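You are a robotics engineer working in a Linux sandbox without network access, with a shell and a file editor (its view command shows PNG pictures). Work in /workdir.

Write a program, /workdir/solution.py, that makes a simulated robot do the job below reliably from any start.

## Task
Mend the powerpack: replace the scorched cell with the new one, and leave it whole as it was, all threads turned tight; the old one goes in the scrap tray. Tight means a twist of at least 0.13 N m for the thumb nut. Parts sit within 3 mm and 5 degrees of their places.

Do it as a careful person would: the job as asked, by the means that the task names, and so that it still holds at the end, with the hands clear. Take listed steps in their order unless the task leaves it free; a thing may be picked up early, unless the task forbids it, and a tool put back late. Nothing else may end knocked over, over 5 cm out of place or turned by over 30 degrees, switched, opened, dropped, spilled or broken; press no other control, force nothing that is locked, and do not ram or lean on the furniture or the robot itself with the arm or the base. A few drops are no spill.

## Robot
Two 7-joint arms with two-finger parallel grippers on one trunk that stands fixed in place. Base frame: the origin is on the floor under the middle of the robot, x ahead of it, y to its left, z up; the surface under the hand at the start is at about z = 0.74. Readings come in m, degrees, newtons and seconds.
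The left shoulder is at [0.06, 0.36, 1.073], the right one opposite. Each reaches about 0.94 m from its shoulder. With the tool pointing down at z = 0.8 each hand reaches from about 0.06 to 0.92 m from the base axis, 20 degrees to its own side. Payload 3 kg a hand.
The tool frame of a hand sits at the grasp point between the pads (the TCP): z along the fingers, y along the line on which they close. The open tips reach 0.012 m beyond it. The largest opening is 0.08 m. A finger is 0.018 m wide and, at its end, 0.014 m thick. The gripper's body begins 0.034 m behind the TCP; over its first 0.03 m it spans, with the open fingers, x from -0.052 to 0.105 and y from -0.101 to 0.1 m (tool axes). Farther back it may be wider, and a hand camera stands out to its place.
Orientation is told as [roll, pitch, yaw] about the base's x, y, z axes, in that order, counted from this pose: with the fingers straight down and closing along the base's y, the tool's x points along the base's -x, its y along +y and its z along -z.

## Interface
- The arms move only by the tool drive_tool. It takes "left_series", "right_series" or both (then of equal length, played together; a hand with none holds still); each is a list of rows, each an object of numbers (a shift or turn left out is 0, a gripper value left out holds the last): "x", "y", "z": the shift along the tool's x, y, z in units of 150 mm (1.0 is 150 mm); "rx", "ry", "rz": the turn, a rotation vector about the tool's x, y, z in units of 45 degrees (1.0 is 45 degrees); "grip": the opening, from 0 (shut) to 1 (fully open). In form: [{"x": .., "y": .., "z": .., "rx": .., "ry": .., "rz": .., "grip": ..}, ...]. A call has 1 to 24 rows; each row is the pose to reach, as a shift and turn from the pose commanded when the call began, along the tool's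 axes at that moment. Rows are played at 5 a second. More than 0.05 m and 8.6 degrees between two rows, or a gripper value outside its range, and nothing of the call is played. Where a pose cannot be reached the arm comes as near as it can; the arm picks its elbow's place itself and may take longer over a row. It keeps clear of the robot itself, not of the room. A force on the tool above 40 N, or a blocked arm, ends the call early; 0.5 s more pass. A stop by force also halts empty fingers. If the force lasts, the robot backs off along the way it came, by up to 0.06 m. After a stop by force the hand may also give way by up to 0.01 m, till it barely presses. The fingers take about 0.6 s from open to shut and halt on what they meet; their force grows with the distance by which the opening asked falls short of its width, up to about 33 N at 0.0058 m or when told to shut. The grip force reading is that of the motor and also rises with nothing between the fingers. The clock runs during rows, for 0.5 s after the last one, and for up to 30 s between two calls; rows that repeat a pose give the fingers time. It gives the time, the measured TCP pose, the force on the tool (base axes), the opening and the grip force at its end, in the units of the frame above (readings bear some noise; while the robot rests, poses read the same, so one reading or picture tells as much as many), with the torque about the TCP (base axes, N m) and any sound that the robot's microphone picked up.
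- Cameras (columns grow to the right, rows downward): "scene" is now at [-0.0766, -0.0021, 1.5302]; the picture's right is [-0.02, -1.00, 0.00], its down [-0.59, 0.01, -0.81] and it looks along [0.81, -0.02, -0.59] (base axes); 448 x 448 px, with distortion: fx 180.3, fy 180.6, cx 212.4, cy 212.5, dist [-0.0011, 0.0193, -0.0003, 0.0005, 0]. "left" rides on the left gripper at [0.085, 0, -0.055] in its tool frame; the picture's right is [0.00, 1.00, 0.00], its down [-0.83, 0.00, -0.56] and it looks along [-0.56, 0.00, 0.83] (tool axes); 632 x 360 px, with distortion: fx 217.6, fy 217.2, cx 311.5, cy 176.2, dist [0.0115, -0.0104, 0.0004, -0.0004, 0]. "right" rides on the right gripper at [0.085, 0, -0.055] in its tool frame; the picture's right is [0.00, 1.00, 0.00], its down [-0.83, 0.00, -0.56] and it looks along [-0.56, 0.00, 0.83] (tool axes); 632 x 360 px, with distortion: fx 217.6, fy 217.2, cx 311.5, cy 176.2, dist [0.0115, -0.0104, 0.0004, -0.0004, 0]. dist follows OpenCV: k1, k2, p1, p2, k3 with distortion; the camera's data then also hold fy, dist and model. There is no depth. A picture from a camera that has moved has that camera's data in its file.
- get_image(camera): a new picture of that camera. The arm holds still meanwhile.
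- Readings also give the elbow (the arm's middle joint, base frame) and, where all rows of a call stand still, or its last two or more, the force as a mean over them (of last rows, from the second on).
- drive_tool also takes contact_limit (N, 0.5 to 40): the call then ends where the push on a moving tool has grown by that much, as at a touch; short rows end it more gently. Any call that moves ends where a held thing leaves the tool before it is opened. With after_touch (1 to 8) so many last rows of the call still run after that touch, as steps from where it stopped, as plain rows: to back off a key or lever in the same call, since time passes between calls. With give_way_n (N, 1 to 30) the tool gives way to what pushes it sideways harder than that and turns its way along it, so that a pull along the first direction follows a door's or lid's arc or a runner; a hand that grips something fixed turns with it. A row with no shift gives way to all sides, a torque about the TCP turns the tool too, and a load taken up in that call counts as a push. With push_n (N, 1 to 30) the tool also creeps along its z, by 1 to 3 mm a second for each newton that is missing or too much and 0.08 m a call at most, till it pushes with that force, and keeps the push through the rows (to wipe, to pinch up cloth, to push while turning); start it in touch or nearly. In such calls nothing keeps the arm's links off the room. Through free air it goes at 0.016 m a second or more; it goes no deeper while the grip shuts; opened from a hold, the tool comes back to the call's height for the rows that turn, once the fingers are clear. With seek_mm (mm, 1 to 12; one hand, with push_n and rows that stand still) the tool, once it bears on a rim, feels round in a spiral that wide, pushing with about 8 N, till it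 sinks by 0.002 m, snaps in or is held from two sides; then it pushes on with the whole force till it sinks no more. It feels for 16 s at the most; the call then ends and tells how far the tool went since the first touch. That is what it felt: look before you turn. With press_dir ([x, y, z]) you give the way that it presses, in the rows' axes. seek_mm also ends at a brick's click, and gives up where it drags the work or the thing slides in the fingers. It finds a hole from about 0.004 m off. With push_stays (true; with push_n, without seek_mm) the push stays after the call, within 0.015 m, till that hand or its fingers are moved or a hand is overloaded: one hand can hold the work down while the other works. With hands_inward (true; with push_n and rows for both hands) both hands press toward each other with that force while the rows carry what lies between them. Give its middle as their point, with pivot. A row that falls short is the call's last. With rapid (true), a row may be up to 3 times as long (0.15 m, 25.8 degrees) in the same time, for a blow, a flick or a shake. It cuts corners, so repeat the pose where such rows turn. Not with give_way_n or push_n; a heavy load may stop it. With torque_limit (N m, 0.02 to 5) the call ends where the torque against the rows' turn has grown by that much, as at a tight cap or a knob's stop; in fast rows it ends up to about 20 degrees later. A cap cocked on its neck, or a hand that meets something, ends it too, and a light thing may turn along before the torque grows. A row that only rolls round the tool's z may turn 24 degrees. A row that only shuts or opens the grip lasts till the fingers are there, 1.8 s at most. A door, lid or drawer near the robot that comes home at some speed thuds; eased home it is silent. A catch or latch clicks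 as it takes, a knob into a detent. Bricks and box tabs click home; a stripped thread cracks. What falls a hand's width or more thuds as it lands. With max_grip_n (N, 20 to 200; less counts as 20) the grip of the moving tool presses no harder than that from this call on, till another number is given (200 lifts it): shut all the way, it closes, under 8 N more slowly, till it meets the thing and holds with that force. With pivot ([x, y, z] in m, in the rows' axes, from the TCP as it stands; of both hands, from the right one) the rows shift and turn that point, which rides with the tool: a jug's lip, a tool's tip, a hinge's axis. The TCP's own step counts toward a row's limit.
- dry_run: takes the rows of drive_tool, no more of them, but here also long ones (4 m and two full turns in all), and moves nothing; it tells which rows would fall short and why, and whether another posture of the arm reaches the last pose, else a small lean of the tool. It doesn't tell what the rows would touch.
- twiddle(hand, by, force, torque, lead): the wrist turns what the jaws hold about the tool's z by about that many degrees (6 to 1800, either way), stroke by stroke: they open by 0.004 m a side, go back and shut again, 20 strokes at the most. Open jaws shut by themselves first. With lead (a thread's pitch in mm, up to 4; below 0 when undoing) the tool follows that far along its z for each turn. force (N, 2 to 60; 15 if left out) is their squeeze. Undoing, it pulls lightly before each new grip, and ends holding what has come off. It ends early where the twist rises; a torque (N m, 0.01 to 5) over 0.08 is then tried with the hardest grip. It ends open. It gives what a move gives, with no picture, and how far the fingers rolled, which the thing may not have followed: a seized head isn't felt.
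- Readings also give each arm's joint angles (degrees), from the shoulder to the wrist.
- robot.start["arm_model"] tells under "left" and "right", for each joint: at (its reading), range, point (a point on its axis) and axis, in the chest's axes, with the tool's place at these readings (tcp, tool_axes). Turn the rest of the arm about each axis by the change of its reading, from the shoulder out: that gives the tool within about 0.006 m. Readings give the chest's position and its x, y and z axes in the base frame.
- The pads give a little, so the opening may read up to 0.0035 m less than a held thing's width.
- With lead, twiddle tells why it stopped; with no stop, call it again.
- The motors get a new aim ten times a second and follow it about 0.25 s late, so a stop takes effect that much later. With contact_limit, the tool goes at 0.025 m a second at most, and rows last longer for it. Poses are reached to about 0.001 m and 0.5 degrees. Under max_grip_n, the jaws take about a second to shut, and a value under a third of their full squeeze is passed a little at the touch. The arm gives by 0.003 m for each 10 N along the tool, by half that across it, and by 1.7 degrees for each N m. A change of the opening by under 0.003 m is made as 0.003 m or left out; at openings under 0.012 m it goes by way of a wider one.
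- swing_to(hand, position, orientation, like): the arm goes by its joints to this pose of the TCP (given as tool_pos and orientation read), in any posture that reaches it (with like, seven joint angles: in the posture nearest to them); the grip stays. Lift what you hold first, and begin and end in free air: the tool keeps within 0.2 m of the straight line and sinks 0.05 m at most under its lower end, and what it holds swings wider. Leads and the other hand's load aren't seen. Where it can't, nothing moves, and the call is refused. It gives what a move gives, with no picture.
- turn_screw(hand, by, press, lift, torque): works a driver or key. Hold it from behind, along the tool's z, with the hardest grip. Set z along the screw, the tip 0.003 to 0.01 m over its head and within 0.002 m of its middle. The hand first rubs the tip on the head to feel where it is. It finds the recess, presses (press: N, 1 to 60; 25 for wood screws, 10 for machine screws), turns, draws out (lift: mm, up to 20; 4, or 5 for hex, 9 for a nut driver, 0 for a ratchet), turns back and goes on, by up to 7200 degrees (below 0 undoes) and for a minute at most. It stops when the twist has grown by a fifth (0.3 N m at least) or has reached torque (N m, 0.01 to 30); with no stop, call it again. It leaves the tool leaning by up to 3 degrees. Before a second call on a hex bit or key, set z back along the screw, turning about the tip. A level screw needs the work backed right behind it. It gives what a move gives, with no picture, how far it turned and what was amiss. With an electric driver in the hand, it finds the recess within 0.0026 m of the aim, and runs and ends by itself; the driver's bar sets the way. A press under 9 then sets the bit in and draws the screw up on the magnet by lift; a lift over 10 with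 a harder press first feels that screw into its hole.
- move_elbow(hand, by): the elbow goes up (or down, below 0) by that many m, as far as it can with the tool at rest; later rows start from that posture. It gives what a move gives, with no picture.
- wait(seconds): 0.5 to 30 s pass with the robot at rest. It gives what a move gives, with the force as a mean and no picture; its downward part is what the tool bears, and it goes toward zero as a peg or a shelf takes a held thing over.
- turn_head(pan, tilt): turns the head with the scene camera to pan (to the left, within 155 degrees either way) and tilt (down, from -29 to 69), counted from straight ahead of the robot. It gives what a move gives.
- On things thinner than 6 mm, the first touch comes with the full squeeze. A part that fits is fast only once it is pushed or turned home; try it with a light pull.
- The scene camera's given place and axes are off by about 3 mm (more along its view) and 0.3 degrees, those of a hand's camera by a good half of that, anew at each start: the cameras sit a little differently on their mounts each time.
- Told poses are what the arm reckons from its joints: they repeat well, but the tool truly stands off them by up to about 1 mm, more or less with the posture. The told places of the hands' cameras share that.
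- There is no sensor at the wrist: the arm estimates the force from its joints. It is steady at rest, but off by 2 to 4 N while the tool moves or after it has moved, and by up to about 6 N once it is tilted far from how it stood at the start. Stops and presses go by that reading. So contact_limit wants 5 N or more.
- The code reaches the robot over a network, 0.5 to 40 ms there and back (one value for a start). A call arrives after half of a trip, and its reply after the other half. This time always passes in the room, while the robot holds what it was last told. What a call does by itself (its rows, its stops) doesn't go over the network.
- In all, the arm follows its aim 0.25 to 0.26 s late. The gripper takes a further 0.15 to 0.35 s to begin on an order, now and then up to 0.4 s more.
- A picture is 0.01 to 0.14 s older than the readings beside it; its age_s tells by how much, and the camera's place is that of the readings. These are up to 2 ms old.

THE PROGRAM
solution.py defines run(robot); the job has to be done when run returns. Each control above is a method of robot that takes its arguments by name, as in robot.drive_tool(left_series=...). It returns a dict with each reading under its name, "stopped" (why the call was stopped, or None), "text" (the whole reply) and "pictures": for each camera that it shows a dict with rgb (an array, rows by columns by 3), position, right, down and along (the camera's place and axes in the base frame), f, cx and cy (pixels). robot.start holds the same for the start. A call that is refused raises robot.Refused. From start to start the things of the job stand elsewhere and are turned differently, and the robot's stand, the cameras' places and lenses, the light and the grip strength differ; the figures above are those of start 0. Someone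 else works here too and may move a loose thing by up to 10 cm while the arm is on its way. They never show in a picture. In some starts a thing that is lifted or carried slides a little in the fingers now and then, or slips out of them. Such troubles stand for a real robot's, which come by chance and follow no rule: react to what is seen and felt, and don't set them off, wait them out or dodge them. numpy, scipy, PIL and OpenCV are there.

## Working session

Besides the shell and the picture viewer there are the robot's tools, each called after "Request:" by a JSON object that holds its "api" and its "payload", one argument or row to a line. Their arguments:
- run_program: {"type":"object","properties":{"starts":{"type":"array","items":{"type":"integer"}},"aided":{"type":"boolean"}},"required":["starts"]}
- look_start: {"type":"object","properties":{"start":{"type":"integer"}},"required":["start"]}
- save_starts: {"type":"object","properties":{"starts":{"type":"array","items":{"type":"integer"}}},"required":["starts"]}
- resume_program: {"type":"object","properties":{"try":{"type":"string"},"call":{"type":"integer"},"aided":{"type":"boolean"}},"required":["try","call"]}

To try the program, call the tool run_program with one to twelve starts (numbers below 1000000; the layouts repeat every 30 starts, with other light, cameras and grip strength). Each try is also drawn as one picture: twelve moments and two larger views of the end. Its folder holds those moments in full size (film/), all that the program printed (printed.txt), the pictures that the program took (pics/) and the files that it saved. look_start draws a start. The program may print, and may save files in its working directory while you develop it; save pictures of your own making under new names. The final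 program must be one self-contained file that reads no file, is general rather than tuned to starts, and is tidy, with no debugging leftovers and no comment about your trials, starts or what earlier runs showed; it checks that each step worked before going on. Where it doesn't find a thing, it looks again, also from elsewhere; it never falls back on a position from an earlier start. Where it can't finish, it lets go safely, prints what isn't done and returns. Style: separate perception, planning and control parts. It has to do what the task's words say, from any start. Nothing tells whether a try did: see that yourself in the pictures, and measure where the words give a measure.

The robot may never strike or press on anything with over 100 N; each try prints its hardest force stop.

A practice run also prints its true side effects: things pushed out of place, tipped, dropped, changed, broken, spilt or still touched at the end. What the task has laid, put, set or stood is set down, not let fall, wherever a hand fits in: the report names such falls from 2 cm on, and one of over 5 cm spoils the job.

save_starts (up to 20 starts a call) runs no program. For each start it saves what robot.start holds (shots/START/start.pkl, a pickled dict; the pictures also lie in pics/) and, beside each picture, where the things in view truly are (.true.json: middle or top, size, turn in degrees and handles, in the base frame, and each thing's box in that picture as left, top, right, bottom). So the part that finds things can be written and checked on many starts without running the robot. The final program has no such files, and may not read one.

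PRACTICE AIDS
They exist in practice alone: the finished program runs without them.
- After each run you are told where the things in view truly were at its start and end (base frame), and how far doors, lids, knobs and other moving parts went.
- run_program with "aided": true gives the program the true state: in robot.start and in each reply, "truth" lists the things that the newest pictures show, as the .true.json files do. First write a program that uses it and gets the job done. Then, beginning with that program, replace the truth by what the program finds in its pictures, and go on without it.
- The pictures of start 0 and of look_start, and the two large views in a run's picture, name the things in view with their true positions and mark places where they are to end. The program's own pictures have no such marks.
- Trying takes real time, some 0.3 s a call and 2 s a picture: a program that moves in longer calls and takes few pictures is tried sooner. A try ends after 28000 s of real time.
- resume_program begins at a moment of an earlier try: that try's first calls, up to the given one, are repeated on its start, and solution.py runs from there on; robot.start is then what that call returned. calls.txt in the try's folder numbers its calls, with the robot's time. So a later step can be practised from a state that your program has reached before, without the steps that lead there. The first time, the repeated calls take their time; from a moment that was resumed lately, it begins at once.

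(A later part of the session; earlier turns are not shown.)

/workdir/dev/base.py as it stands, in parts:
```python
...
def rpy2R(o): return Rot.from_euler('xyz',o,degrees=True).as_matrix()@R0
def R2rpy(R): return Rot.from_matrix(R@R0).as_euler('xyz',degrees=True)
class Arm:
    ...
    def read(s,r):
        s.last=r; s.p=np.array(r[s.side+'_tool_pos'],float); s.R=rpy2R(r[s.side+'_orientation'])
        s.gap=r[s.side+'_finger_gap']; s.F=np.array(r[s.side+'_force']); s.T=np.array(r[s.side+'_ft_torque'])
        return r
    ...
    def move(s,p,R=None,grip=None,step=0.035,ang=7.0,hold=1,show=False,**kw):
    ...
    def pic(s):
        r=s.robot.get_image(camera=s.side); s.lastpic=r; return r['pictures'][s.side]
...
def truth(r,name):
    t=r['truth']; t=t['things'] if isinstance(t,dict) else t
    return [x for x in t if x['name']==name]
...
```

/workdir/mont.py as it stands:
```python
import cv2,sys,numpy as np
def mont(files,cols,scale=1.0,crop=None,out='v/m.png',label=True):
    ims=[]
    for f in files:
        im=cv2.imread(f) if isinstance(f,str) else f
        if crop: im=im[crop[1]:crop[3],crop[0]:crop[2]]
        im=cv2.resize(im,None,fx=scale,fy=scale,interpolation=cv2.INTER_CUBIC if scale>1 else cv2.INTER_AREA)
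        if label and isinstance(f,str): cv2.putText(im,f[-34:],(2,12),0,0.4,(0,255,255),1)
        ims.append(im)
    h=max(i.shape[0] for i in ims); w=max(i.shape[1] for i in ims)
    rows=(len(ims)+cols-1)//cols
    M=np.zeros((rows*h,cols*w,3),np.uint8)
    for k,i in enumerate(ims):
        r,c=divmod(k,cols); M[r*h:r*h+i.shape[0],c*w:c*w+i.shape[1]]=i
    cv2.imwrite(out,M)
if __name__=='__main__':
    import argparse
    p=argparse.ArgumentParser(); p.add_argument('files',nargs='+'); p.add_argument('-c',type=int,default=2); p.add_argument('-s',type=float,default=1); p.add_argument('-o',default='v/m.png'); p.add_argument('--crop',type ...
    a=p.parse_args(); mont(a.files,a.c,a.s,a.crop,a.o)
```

Request:
{"api": "resume_program", "payload": {
  "try": "006_start1",
  "call": 6,
  "aided": true
}}

```text
start 1: the program ran to its end; ended at 212 s after 259 calls; force stops 0; side effects: bp base was pushed out of place; bp lid is still touched; bp nut1 is still touched; picture: runs/015_start1/film.png
truly, at the start (base frame, m): cell frame middle [0.563, -0.045, 0.81], turned -90.0 degrees; contact lid middle [0.563, -0.045, 0.822], turned -90.0 degrees; battery cell middle [0.563, -0.011, 0.781], turned -90.0 degrees; battery cell middle [0.563, -0.034, 0.781], turned -90.0 degrees; new cell middle [0.443, 0.103, 0.773], turned 100.0 degrees; battery cell middle [0.563, -0.079, 0.781], turned -90.0 degrees; thumb nut middle [0.563, 0.018, 0.836], turned -90.0 degrees; thumb nut middle [0.563, -0.108, 0.836], turned -90.0 degrees; scorched cell middle [0.563, -0.056, 0.781], turned -90.0 degrees; scrap tray top [0.585, -0.195, 0.744], turned -90.0 degrees; swab tube middle [0.47, -0.294, 0.785], turned -90.0 degrees; lens fluid bottle middle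 [0.48, -0.347, 0.774], turned -90.0 degrees; red lens brush middle [0.38, -0.312, 0.788], turned -90.0 degrees; air blower middle [0.385, -0.377, 0.798], turned -90.0 degrees; putty pot middle [0.475, -0.417, 0.769], turned -90.0 degrees; cleaning caddy middle [0.483, -0.372, 0.752], turned -90.0 degrees
truly, at the end (base frame, m): cell frame middle [0.604, -0.097, 0.843], turned -169.0 degrees; contact lid middle [0.61, -0.097, 0.854], turned -169.0 degrees; battery cell middle [0.62, -0.092, 0.801], turned -169.0 degrees; battery cell middle [0.601, -0.095, 0.812], turned -169.0 degrees; new cell middle [0.443, 0.103, 0.773], turned 100.0 degrees; battery cell middle [0.561, -0.103, 0.832], turned -169.0 degrees; thumb nut middle [0.671, -0.087, 0.837], turned -169.0 degrees; thumb nut middle [0.562, -0.108, 0.895], turned 103.0 degrees; scorched cell middle [0.581, -0.099, 0.822], turned -169.0 degrees; scrap tray top [0.585, -0.195, 0.744], turned -90.0 degrees; powerpack base middle [0.595, -0.097, 0.825], turned -169.0 degrees; scrap tray middle [0.585, -0.195, 0.752], turned -90.0 degrees; swab tube middle [0.47, -0.294, 0.785], turned -90.0 degrees; cell stand middle [0.563, 0.105, 0.751], turned -90.0 degrees; lens fluid bottle middle [0.48, -0.347, 0.774], turned -90.0 degrees; red lens brush middle [0.38, -0.312, 0.788], turned -90.0 degrees
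airCW yaw 177..135 Tz 0.055 sd 0.055 Fz -0.1 gap 0.0301 nut -90..-90 lid -90..-90
airCW yaw 132..90 Tz 0.085 sd 0.065 Fz -0.4 gap 0.0301 nut -90..-90 lid -90..-90
airCW yaw 87..45 Tz 0.062 sd 0.081 Fz -0.8 gap 0.0301 nut -90..-90 lid -90..-90
airCW yaw 42..-0 Tz 0.061 sd 0.058 Fz -0.2 gap 0.0301 nut -90..-90 lid -90..-90
airCCW yaw 3..45 Tz 0.033 sd 0.055 Fz -0.5 gap 0.0301 nut -90..-90 lid -90..-90
airCCW yaw 48..90 Tz 0.062 sd 0.064 Fz -0.7 gap 0.0301 nut -90..-90 lid -90..-90
airCCW yaw 93..135 Tz 0.069 sd 0.044 Fz -0.4 gap 0.0301 nut -90..-90 lid -90..-90
airCCW yaw 138..180 Tz 0.095 sd 0.069 Fz -0.3 gap 0.0301 nut -90..-90 lid -90..-90
nut yaw 177..135 Tz 0.143 sd 0.068 Fz -0.4 gap 0.0201 nut -93..-135 lid -90..-90
nut yaw 132..90 Tz 0.240 sd 0.078 Fz -0.0 gap 0.0201 nut -138..-180 lid -90..-90
nut yaw 87..45 Tz 0.247 sd 0.087 Fz -0.8 gap 0.0199 nut 178..151 lid -90..-90
nut yaw 42..0 Tz 0.230 sd 0.090 Fz -0.0 gap 0.0195 nut 148..108 lid -90..-119
nut yaw 178..135 Tz 0.217 sd 0.088 Fz -0.5 gap 0.0195 nut 105..63 lid -119..-155
nut yaw 132..90 Tz 0.243 sd 0.101 Fz 0.4 gap 0.0195 nut 61..168 lid -157..168
[0.29, 0.31, 0.27, 0.26]
back yaw 93..135 Tz -0.062 sd 0.092 Fz 0.3 gap 0.0195 nut 168..-175 lid 168..-175
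back yaw 138..180 Tz -0.057 sd 0.061 Fz -0.1 gap 0.0195 nut -174..103 lid -174..-172
[-0.7, 0.1, -0.1] [-0.71, 0.12, -0.12]
up [-2.9, -0.4, -3.4] [-3.02, -0.36, -3.35] [-0.03, -0.26, 0.03]
up [-1.3, 1.1, -4.7] [-1.29, 1.16, -4.64] [-0.21, -0.15, 0.06]
up [-2.0, 1.0, -6.8] [-2.02, 1.07, -6.87] [-0.19, -0.19, -0.01]
```

```bash
cd /workdir; cat > dev/e11.py <<'E'
def st(a,tag):
    a.pic(); r=a.lastpic
    print(tag,'p',a.p,'yaw %.1f'%(R2rpy(a.R)[2]),[(x['yaw'],x['centre'][2]) for x in truth(r,'thumb nut')+truth(r,'contact lid')],flush=True)
def run(robot):
    a=Arm(robot,'right')
    a.cp=np.array([0.563,-0.108,0.8435]); a.cR=rpy2R([0,0,90])
    a.move(a.cp+[0,0,0.001],grip=0.03); P=a.cp.copy()
    for L in [0.06,0.1,0.13,0.13,0.16,0.16,0.2,0.2,0.25,0.25,0.3,0.4]:
        r=a.read(robot.twiddle(hand='right',by=-60,torque=L,force=30,lead=0.8))
        print(L,r['t'],r['stopped'],r.get('fingers rolled'),r.get('strokes'),[l for l in r['text'].split('\n') if not l.startswith(('left_','right','chest','head','t:'))]); st(a,'   ')
E
cat dev/base.py dev/e11.py > solution.py
```

```text
(no output)
```

Request:
{"api": "resume_program", "payload": {
  "try": "006_start1",
  "call": 6,
  "aided": true
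}}

```text
start 1: the program ran to its end; ended at 162 s after 25 calls; force stops 0; side effects: none; picture: runs/016_start1/film.png
truly, at the start (base frame, m): cell frame middle [0.563, -0.045, 0.81], turned -90.0 degrees; contact lid middle [0.563, -0.045, 0.822], turned -90.0 degrees; battery cell middle [0.563, -0.011, 0.781], turned -90.0 degrees; battery cell middle [0.563, -0.034, 0.781], turned -90.0 degrees; new cell middle [0.443, 0.103, 0.773], turned 100.0 degrees; battery cell middle [0.563, -0.079, 0.781], turned -90.0 degrees; thumb nut middle [0.563, 0.018, 0.836], turned -90.0 degrees; thumb nut middle [0.563, -0.108, 0.836], turned -90.0 degrees; scorched cell middle [0.563, -0.056, 0.781], turned -90.0 degrees; scrap tray top [0.585, -0.195, 0.744], turned -90.0 degrees; swab tube middle [0.47, -0.294, 0.785], turned -90.0 degrees; lens fluid bottle middle [0.48, -0.347, 0.774], turned -90.0 degrees; red lens brush middle [0.38, -0.312, 0.788], turned -90.0 degrees; air blower middle [0.385, -0.377, 0.798], turned -90.0 degrees; putty pot middle [0.475, -0.417, 0.769], turned -90.0 degrees; cleaning caddy middle [0.483, -0.372, 0.752], turned -90.0 degrees
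truly, at the end (base frame, m): cell frame middle [0.562, -0.046, 0.811], turned -90.0 degrees; contact lid middle [0.562, -0.046, 0.823], turned -90.0 degrees; battery cell middle [0.561, -0.012, 0.781], turned -90.0 degrees; battery cell middle [0.561, -0.035, 0.781], turned -90.0 degrees; new cell middle [0.443, 0.103, 0.773], turned 100.0 degrees; battery cell middle [0.562, -0.08, 0.781], turned -90.0 degrees; thumb nut middle [0.561, 0.017, 0.836], turned -90.0 degrees; thumb nut middle [0.562, -0.109, 0.838], turned -146.0 degrees; scorched cell middle [0.561, -0.057, 0.781], turned -90.0 degrees; scrap tray top [0.585, -0.195, 0.744], turned -90.0 degrees; powerpack base middle [0.562, -0.046, 0.79], turned -90.0 degrees; scrap tray middle [0.585, -0.195, 0.752], turned -90.0 degrees; swab tube middle [0.47, -0.294, 0.785], turned -90.0 degrees; cell stand middle [0.563, 0.105, 0.751], turned -90.0 degrees; lens fluid bottle middle [0.48, -0.347, 0.774], turned -90.0 degrees; red lens brush middle [0.38, -0.312, 0.788], turned -90.0 degrees
0.06 21.8 the twist at the wrist rose to the torque asked for -1.0 2 ['fingers rolled: -1.0', 'strokes: 2', 'stopped: the twist at the wrist rose to the torque asked for']
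    p [ 0.563  -0.1079  0.8442] yaw 91.0 [(-90.0, 0.836), (-88.0, 0.836), (-90.0, 0.822)]
0.1 29.1 None -60.0 1 ['fingers rolled: -60.0', 'strokes: 1']
    p [ 0.5632 -0.1077  0.8443] yaw 150.8 [(-90.0, 0.836), (-28.0, 0.836), (-90.0, 0.822)]
0.13 35.8 None -60.0 1 ['fingers rolled: -60.0', 'strokes: 1']
    p [ 0.5628 -0.1079  0.8445] yaw -149.1 [(-90.0, 0.836), (32.0, 0.837), (-90.0, 0.822)]
0.13 49.6 None -60.0 2 ['fingers rolled: -60.0', 'strokes: 2']
    p [ 0.5622 -0.1082  0.8442] yaw -150.2 [(-90.0, 0.836), (92.0, 0.837), (-90.0, 0.823)]
0.16 63.5 None -60.0 2 ['fingers rolled: -60.0', 'strokes: 2']
    p [ 0.5622 -0.1082  0.8443] yaw -151.4 [(-90.0, 0.836), (152.0, 0.837), (-90.0, 0.823)]
0.16 77.3 None -60.0 2 ['fingers rolled: -60.0', 'strokes: 2']
    p [ 0.5621 -0.1083  0.8445] yaw -152.3 [(-90.0, 0.836), (-148.0, 0.837), (-90.0, 0.823)]
0.2 91.4 None -60.0 2 ['fingers rolled: -60.0', 'strokes: 2']
    p [ 0.562  -0.1085  0.8447] yaw -153.2 [(-90.0, 0.836), (-88.0, 0.837), (-90.0, 0.823)]
0.2 105.5 None -60.0 2 ['fingers rolled: -60.0', 'strokes: 2']
    p [ 0.5624 -0.1084  0.8446] yaw -154.4 [(-90.0, 0.836), (-28.0, 0.837), (-90.0, 0.823)]
0.25 119.6 None -60.0 2 ['fingers rolled: -60.0', 'strokes: 2']
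    p [ 0.5617 -0.109   0.8447] yaw -155.3 [(-90.0, 0.836), (33.0, 0.837), (-90.0, 0.823)]
0.25 133.7 None -60.0 2 ['fingers rolled: -60.0', 'strokes: 2']
    p [ 0.5618 -0.1089  0.8445] yaw -156.3 [(-90.0, 0.836), (93.0, 0.837), (-90.0, 0.823)]
0.3 147.8 None -60.0 2 ['fingers rolled: -60.0', 'strokes: 2']
    p [ 0.5623 -0.1086  0.8448] yaw -157.3 [(-90.0, 0.836), (154.0, 0.838), (-90.0, 0.823)]
0.4 161.9 None -60.0 2 ['fingers rolled: -60.0', 'strokes: 2']
    p [ 0.5619 -0.1088  0.845 ] yaw -158.4 [(-90.0, 0.836), (-146.0, 0.838), (-90.0, 0.823)]
```

```bash
cd /workdir; cut -c1-330 runs/016_start1/printed.txt
```

```text
0.06 21.8 the twist at the wrist rose to the torque asked for -1.0 2 ['fingers rolled: -1.0', 'strokes: 2', 'stopped: the twist at the wrist rose to the torque asked for']
    p [ 0.563  -0.1079  0.8442] yaw 91.0 [(-90.0, 0.836), (-88.0, 0.836), (-90.0, 0.822)]
0.1 29.1 None -60.0 1 ['fingers rolled: -60.0', 'strokes: 1']
    p [ 0.5632 -0.1077  0.8443] yaw 150.8 [(-90.0, 0.836), (-28.0, 0.836), (-90.0, 0.822)]
0.13 35.8 None -60.0 1 ['fingers rolled: -60.0', 'strokes: 1']
    p [ 0.5628 -0.1079  0.8445] yaw -149.1 [(-90.0, 0.836), (32.0, 0.837), (-90.0, 0.822)]
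0.13 49.6 None -60.0 2 ['fingers rolled: -60.0', 'strokes: 2']
    p [ 0.5622 -0.1082  0.8442] yaw -150.2 [(-90.0, 0.836), (92.0, 0.837), (-90.0, 0.823)]
0.16 63.5 None -60.0 2 ['fingers rolled: -60.0', 'strokes: 2']
    p [ 0.5622 -0.1082  0.8443] yaw -151.4 [(-90.0, 0.836), (152.0, 0.837), (-90.0, 0.823)]
0.16 77.3 None -60.0 2 ['fingers rolled: -60.0', 'strokes: 2']
    p [ 0.5621 -0.1083  0.8445] yaw -152.3 [(-90.0, 0.836), (-148.0, 0.837), (-90.0, 0.823)]
0.2 91.4 None -60.0 2 ['fingers rolled: -60.0', 'strokes: 2']
    p [ 0.562  -0.1085  0.8447] yaw -153.2 [(-90.0, 0.836), (-88.0, 0.837), (-90.0, 0.823)]
0.2 105.5 None -60.0 2 ['fingers rolled: -60.0', 'strokes: 2']
    p [ 0.5624 -0.1084  0.8446] yaw -154.4 [(-90.0, 0.836), (-28.0, 0.837), (-90.0, 0.823)]
0.25 119.6 None -60.0 2 ['fingers rolled: -60.0', 'strokes: 2']
    p [ 0.5617 -0.109   0.8447] yaw -155.3 [(-90.0, 0.836), (33.0, 0.837), (-90.0, 0.823)]
0.25 133.7 None -60.0 2 ['fingers rolled: -60.0', 'strokes: 2']
    p [ 0.5618 -0.1089  0.8445] yaw -156.3 [(-90.0, 0.836), (93.0, 0.837), (-90.0, 0.823)]
0.3 147.8 None -60.0 2 ['fingers rolled: -60.0', 'strokes: 2']
    p [ 0.5623 -0.1086  0.8448] yaw -157.3 [(-90.0, 0.836), (154.0, 0.838), (-90.0, 0.823)]
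0.4 161.9 None -60.0 2 ['fingers rolled: -60.0', 'strokes: 2']
    p [ 0.5619 -0.1088  0.845 ] yaw -158.4 [(-90.0, 0.836), (-146.0, 0.838), (-90.0, 0.823)]
```

```bash
cd /workdir; sed -i 's/by=-60/by=40/; s/\[0.06,0.1,0.13,0.13,0.16,0.16,0.2,0.2,0.25,0.25,0.3,0.4\]/[0.06,0.1,0.13,0.13,0.16,0.16,0.2,0.2,0.25,0.25,0.3,0.4]/' dev/e11.py; cat dev/base.py dev/e11.py > solution.py
```

```text
(no output)
```

Request:
{"api": "resume_program", "payload": {
  "try": "006_start1",
  "call": 6,
  "aided": true
}}

```text
start 1: the program ran to its end; ended at 152 s after 25 calls; force stops 0; side effects: none; picture: runs/017_start1/film.png
truly, at the start (base frame, m): cell frame middle [0.563, -0.045, 0.81], turned -90.0 degrees; contact lid middle [0.563, -0.045, 0.822], turned -90.0 degrees; battery cell middle [0.563, -0.011, 0.781], turned -90.0 degrees; battery cell middle [0.563, -0.034, 0.781], turned -90.0 degrees; new cell middle [0.443, 0.103, 0.773], turned 100.0 degrees; battery cell middle [0.563, -0.079, 0.781], turned -90.0 degrees; thumb nut middle [0.563, 0.018, 0.836], turned -90.0 degrees; thumb nut middle [0.563, -0.108, 0.836], turned -90.0 degrees; scorched cell middle [0.563, -0.056, 0.781], turned -90.0 degrees; scrap tray top [0.585, -0.195, 0.744], turned -90.0 degrees; swab tube middle [0.47, -0.294, 0.785], turned -90.0 degrees; lens fluid bottle middle [0.48, -0.347, 0.774], turned -90.0 degrees; red lens brush middle [0.38, -0.312, 0.788], turned -90.0 degrees; air blower middle [0.385, -0.377, 0.798], turned -90.0 degrees; putty pot middle [0.475, -0.417, 0.769], turned -90.0 degrees; cleaning caddy middle [0.483, -0.372, 0.752], turned -90.0 degrees
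truly, at the end (base frame, m): cell frame middle [0.593, -0.052, 0.81], turned -126.0 degrees; contact lid middle [0.593, -0.052, 0.822], turned -126.0 degrees; battery cell middle [0.613, -0.025, 0.781], turned -126.0 degrees; battery cell middle [0.599, -0.043, 0.781], turned -126.0 degrees; new cell middle [0.443, 0.103, 0.773], turned 100.0 degrees; battery cell middle [0.573, -0.079, 0.781], turned -126.0 degrees; thumb nut middle [0.63, -0.001, 0.836], turned -126.0 degrees; thumb nut middle [0.555, -0.103, 0.836], turned 109.0 degrees; scorched cell middle [0.586, -0.061, 0.781], turned -126.0 degrees; scrap tray top [0.585, -0.195, 0.744], turned -90.0 degrees; powerpack base middle [0.592, -0.052, 0.79], turned -126.0 degrees; scrap tray middle [0.585, -0.195, 0.752], turned -90.0 degrees; swab tube middle [0.47, -0.294, 0.785], turned -90.0 degrees; cell stand middle [0.563, 0.105, 0.751], turned -90.0 degrees; lens fluid bottle middle [0.48, -0.347, 0.774], turned -90.0 degrees; red lens brush middle [0.38, -0.312, 0.788], turned -90.0 degrees
asked for 2.0 2 ['fingers rolled: 2.0', 'strokes: 2', 'stopped: the twist at the wrist rose to the torque asked for']
    p [ 0.5629 -0.1077  0.8442] yaw 70.7 [(-90.0, 0.836), (-111.0, 0.836), (-90.0, 0.822)]
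0.13 48.6 the twist at the wrist rose to the torque asked for 17.0 2 ['fingers rolled: 17.0', 'strokes: 2', 'stopped: the twist at the wrist rose to the torque asked for']
    p [ 0.5629 -0.1077  0.8442] yaw 43.4 [(-90.0, 0.836), (-139.0, 0.836), (-90.0, 0.822)]
0.13 60.7 the twist at the wrist rose to the torque asked for 2.0 2 ['fingers rolled: 2.0', 'strokes: 2', 'stopped: the twist at the wrist rose to the torque asked for']
    p [ 0.563  -0.1076  0.8442] yaw 40.3 [(-90.0, 0.836), (-148.0, 0.836), (-90.0, 0.822)]
0.16 73.3 the twist at the wrist rose to the torque asked for 2.0 2 ['fingers rolled: 2.0', 'strokes: 2', 'stopped: the twist at the wrist rose to the torque asked for']
    p [ 0.563  -0.1076  0.8442] yaw 25.5 [(-90.0, 0.836), (-168.0, 0.836), (-90.0, 0.822)]
0.16 85.5 the twist at the wrist rose to the torque asked for 2.0 2 ['fingers rolled: 2.0', 'strokes: 2', 'stopped: the twist at the wrist rose to the torque asked for']
    p [ 0.5632 -0.1075  0.8442] yaw 21.2 [(-90.0, 0.836), (-174.0, 0.836), (-90.0, 0.822)]
0.2 98.2 the twist at the wrist rose to the torque asked for 2.0 2 ['fingers rolled: 2.0', 'strokes: 2', 'stopped: the twist at the wrist rose to the torque asked for']
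    p [ 0.5634 -0.1078  0.8443] yaw 6.2 [(-90.0, 0.836), (173.0, 0.836), (-90.0, 0.822)]
0.2 110.4 the twist at the wrist rose to the torque asked for 2.0 2 ['fingers rolled: 2.0', 'strokes: 2', 'stopped: the twist at the wrist rose to the torque asked for']
    p [ 0.5632 -0.1078  0.8443] yaw 0.1 [(-90.0, 0.836), (166.0, 0.836), (-90.0, 0.822)]
0.25 123.6 the twist at the wrist rose to the torque asked for 17.0 2 ['fingers rolled: 17.0', 'strokes: 2', 'stopped: the twist at the wrist rose to the torque asked for']
    p [ 0.5624 -0.1077  0.8442] yaw -21.2 [(-95.0, 0.836), (147.0, 0.836), (-94.0, 0.822)]
0.25 130.9 None 40.0 1 ['fingers rolled: 40.0', 'strokes: 1']
    p [ 0.5611 -0.1085  0.8447] yaw -61.3 [(-102.0, 0.836), (136.0, 0.836), (-102.0, 0.822)]
0.3 138.3 None 40.0 1 ['fingers rolled: 40.0', 'strokes: 1']
    p [ 0.5587 -0.1084  0.845 ] yaw -100.8 [(-112.0, 0.836), (125.0, 0.836), (-111.0, 0.822)]
0.4 152.2 None 40.0 1 ['fingers rolled: 40.0', 'strokes: 1']
    p [ 0.5561 -0.1089  0.8461] yaw -86.0 [(-126.0, 0.836), (109.0, 0.836), (-126.0, 0.822)]
```

```bash
cd /workdir; python3 - <<'E'
from mont import mont
import cv2
def c(f,l,t,r,b,s): return cv2.resize(cv2.imread(f)[t:b,l:r],None,fx=s,fy=s,interpolation=cv2.INTER_CUBIC)
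mont([c('runs/009_start1/pics/226_right.png',130,20,470,180,2.6),c('runs/009_start1/pics/230_right.png',140,20,480,260,2.6),c('runs/005_start1/pics/009_right.png',140,130,480,330,2.6),c('runs/005_start1/pics/014_right.png',140,40,480,200,2.6)],2,out='v/a.png')
mont([f'shots/{s}/pics/000_right.png' for s in range(0,30,2)],5,0.55,out='v/b.png')
E
```

```text
(no output)
```

View /workdir/v/a.png

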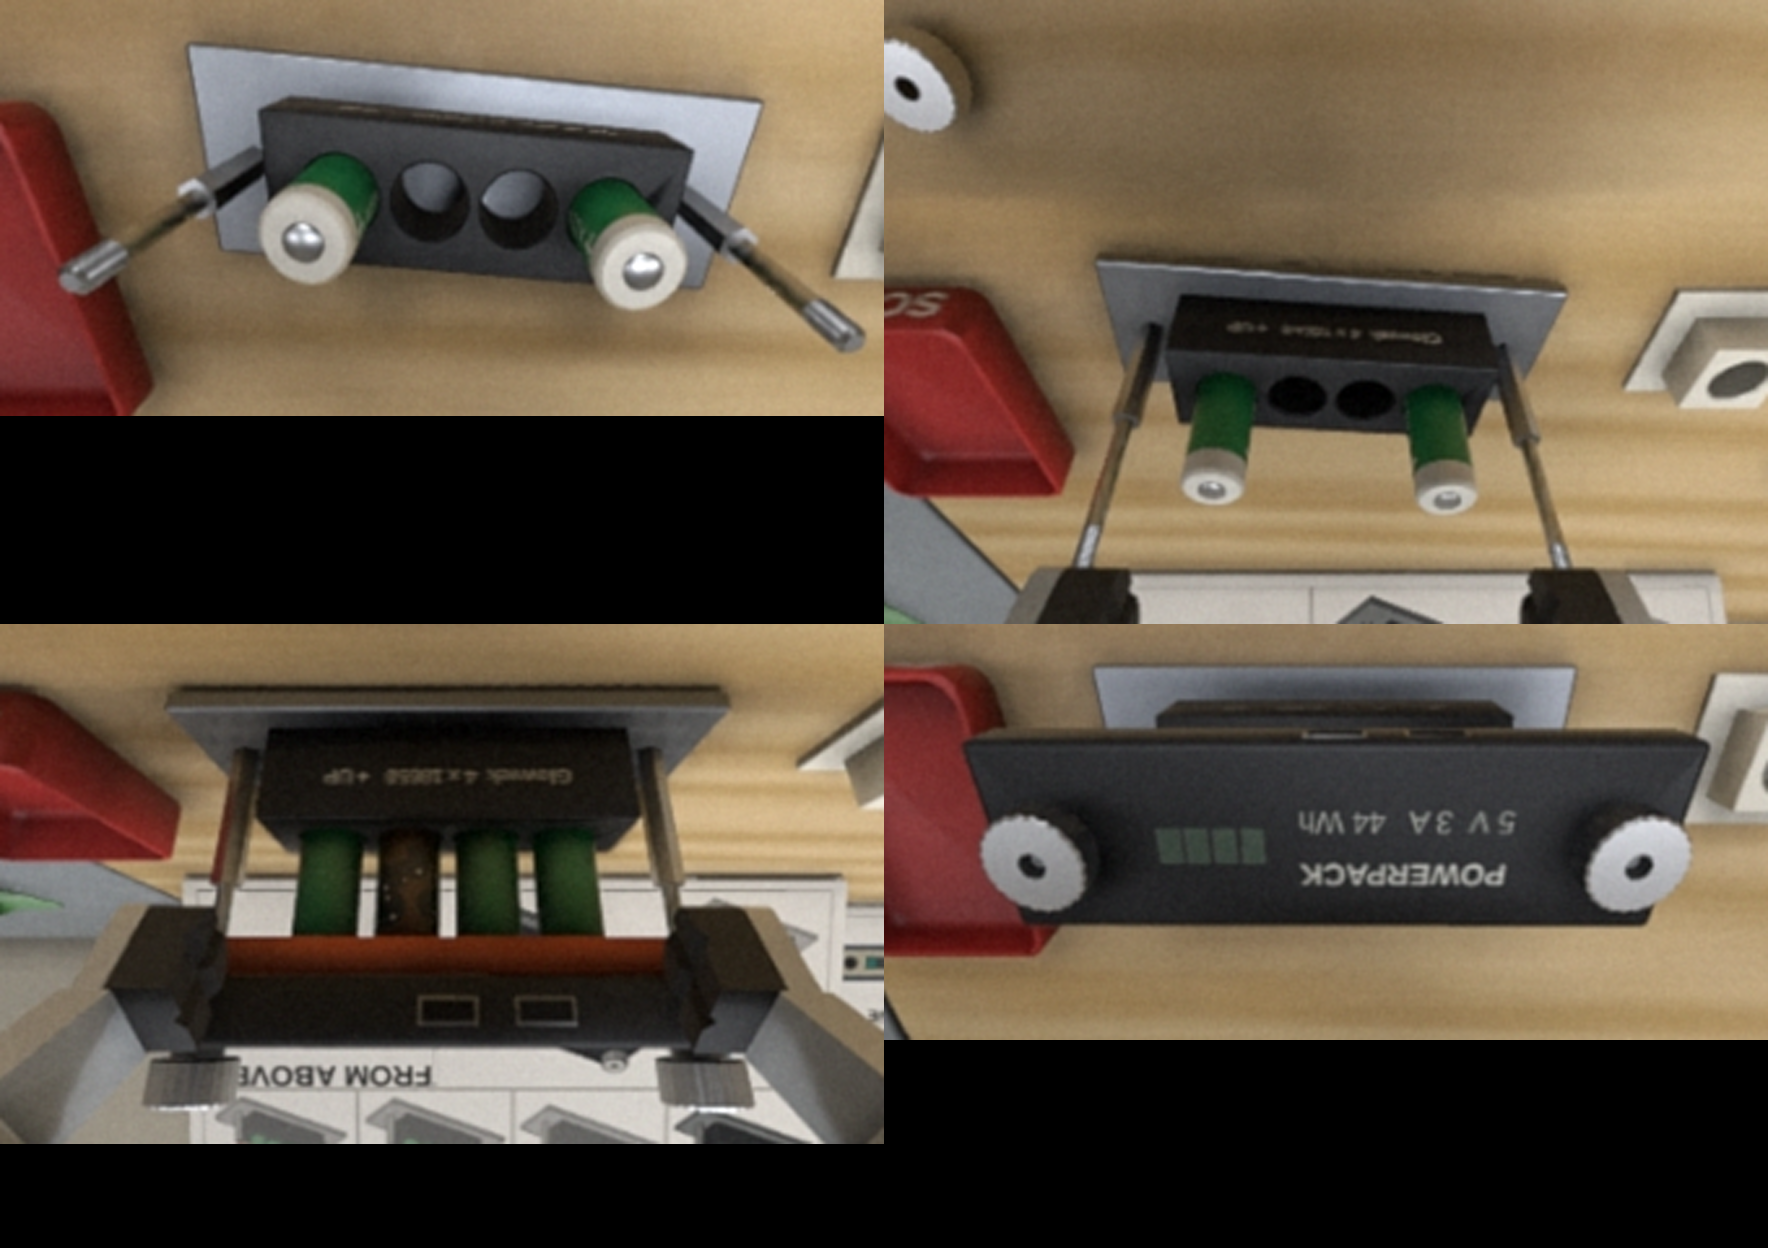

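View /workdir/v/b.png

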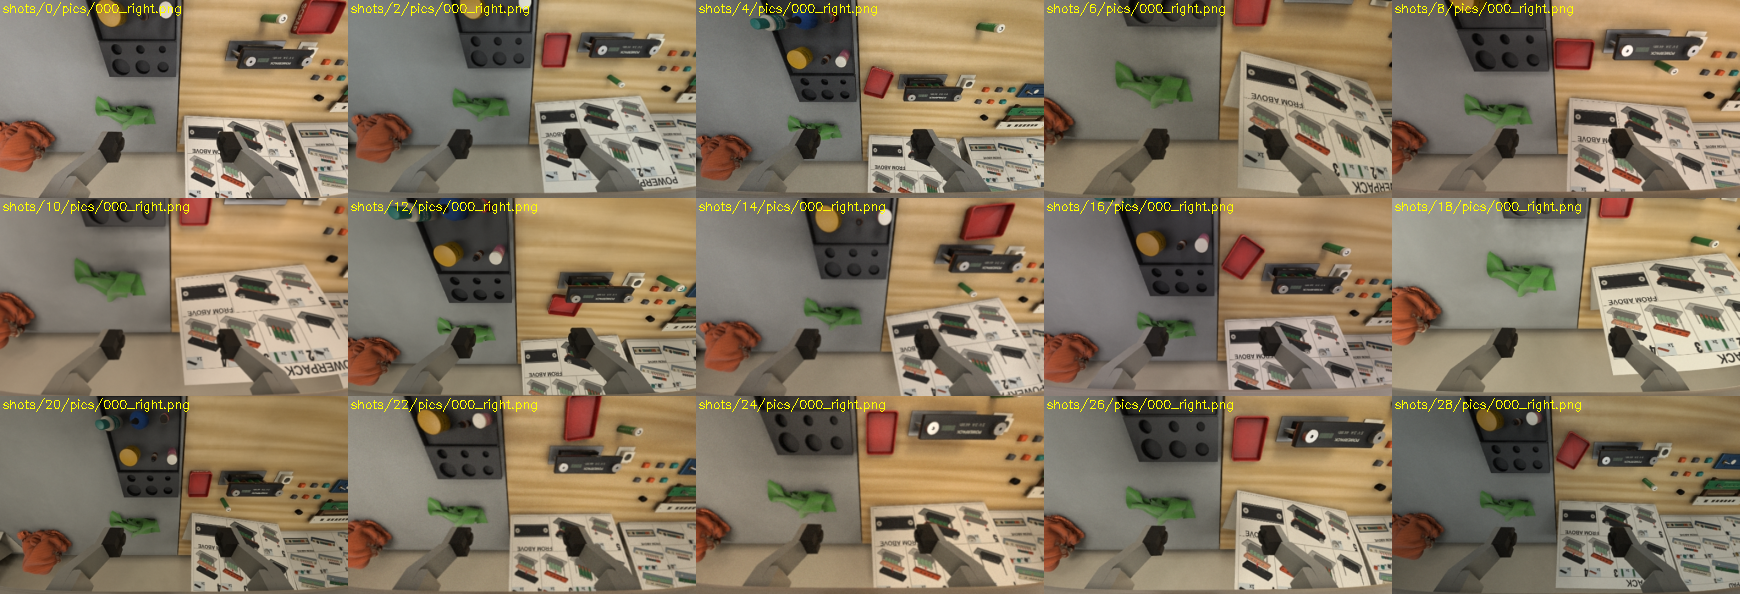

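```bash
mkdir -p /workdir/src; cd /workdir; cat > src/00_head.py <<'E'
"""Replace the scorched cell of the powerpack and close the pack again.

Parts of this file:
  geometry    sizes of the things, poses, the shape of the hand
  perception  finds the things in the pictures of the hand cameras
  planning    chooses free places and ways to hold the hand
  control     moves the arms and works the fingers
  the job     the steps in their order, each with its check
"""

import cv2
import numpy as np
from scipy import ndimage
from scipy.spatial.transform import Rotation

E
cat > dev/hand0.py <<'E'
TOOL_DOWN = np.diag([-1.0, 1.0, -1.0])
def tool_axes(yaw, pitch=0.0):
    return Rotation.from_euler("xyz", [0.0, pitch, yaw], degrees=True).as_matrix() @ TOOL_DOWN
class Hand:
    def __init__(self, robot, side):
        self.robot, self.side = robot, side
        self.read(robot.start)
        self.aim, self.aim_axes = self.pos.copy(), self.axes.copy()
        self.goal = np.array([*self.pos, robot.start[side + "_orientation"][2], 0.0])
        self.doubt = 1.0
    def read(self, reply):
        s = self.side; self.reply = reply
        self.pos = np.array(reply[s + "_tool_pos"], float)
        self.axes = Rotation.from_euler("xyz", reply[s + "_orientation"], degrees=True).as_matrix() @ TOOL_DOWN
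        self.force = np.array(reply[s + "_force"], float)
        self.gap = reply[s + "_finger_gap"]
    def row(self, pose, opening):
        shift = self.aim_axes.T @ (pose[:3] - self.aim) / 0.15
        turn = Rotation.from_matrix(self.aim_axes.T @ tool_axes(*pose[3:])).as_rotvec(degrees=True) / 45
        row = dict(zip(("x", "y", "z", "rx", "ry", "rz"), map(float, (*shift, *turn))))
        if opening is not None: row["grip"] = opening / 0.08
        return row
    def play(self, poses, opening=None, **options):
        for first in range(0, len(poses), 24):
            part = poses[first:first + 24]
            reply = self.robot.drive_tool(**{self.side + "_series": [self.row(p, opening) for p in part]}, **options)
            self.read(reply)
            self.goal = part[-1].copy(); self.aim, self.aim_axes = self.goal[:3].copy(), tool_axes(*self.goal[3:])
            if reply["stopped"]: print('STOP', reply['stopped']); return reply['stopped']
    def move(self, pos, yaw=None, opening=None, step=0.045, **o):
        end = np.array([*pos, self.goal[3] if yaw is None else yaw, 0.0]); d = end - self.goal
        n = max(1, int(np.ceil(max(np.linalg.norm(d[:3]) / step, np.hypot(*d[3:]) / 8.0))))
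        return self.play([self.goal + d * k / n for k in range(1, n + 1)] + [end], opening, **o)
E
cat > dev/c1.py <<'E'
import json
def run(robot):
    L=Hand(robot,'left'); R=Hand(robot,'right'); log=[]
    def shot(tag):
        r=robot.get_image(camera='right'); t=r['truth']; t=t['things'] if isinstance(t,dict) else t
        print(tag,R.reply['t'],((R.pos-R.aim)*1000).round(1),R.reply['right_joint angles'],R.reply["right joints allow a turn about the tool's z of"])
        log.append(dict(tag=tag,pos=R.pos.tolist(),axes=R.axes.tolist(),gap=R.gap,truth=t)); 
        for x in t: T[x['name']]=x
    T={}
    L.move([*L.pos[:2],1.1]); L.move([0.35,0.58,1.1])
    R.move([*R.pos[:2],1.06])
    R.move([0.42,-0.10,1.06],0); shot('s1'); R.move([0.42,0.17,1.06]); shot('s2')
    x,y,_=T['contact lid']['centre']
    R.move([x+0.10,y,1.06]); shot('s3')
    R.move([x+0.045,y,0.90]); shot('c0')
    R.move([x,y+0.01,0.925],90); shot('c90')
    R.move([x-0.045,y,0.90],180); shot('c180')
    R.move([x-0.02,y,0.97],180); shot('c180h')
    a,b,_=T['new cell']['centre']
    if np.hypot(a-0.06,b+0.36)<0.76:
        R.move([a,b+0.02,0.89],90); shot('cell')
    t=T['scrap tray']; a,b,_=t.get('top') or t['centre']
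    R.move([a,b+0.02,0.90],90); shot('tray')
    json.dump(log,open('log.json','w'))
E
cat src/00_head.py dev/hand0.py dev/c1.py > solution.py
```

```text
(no output)
```

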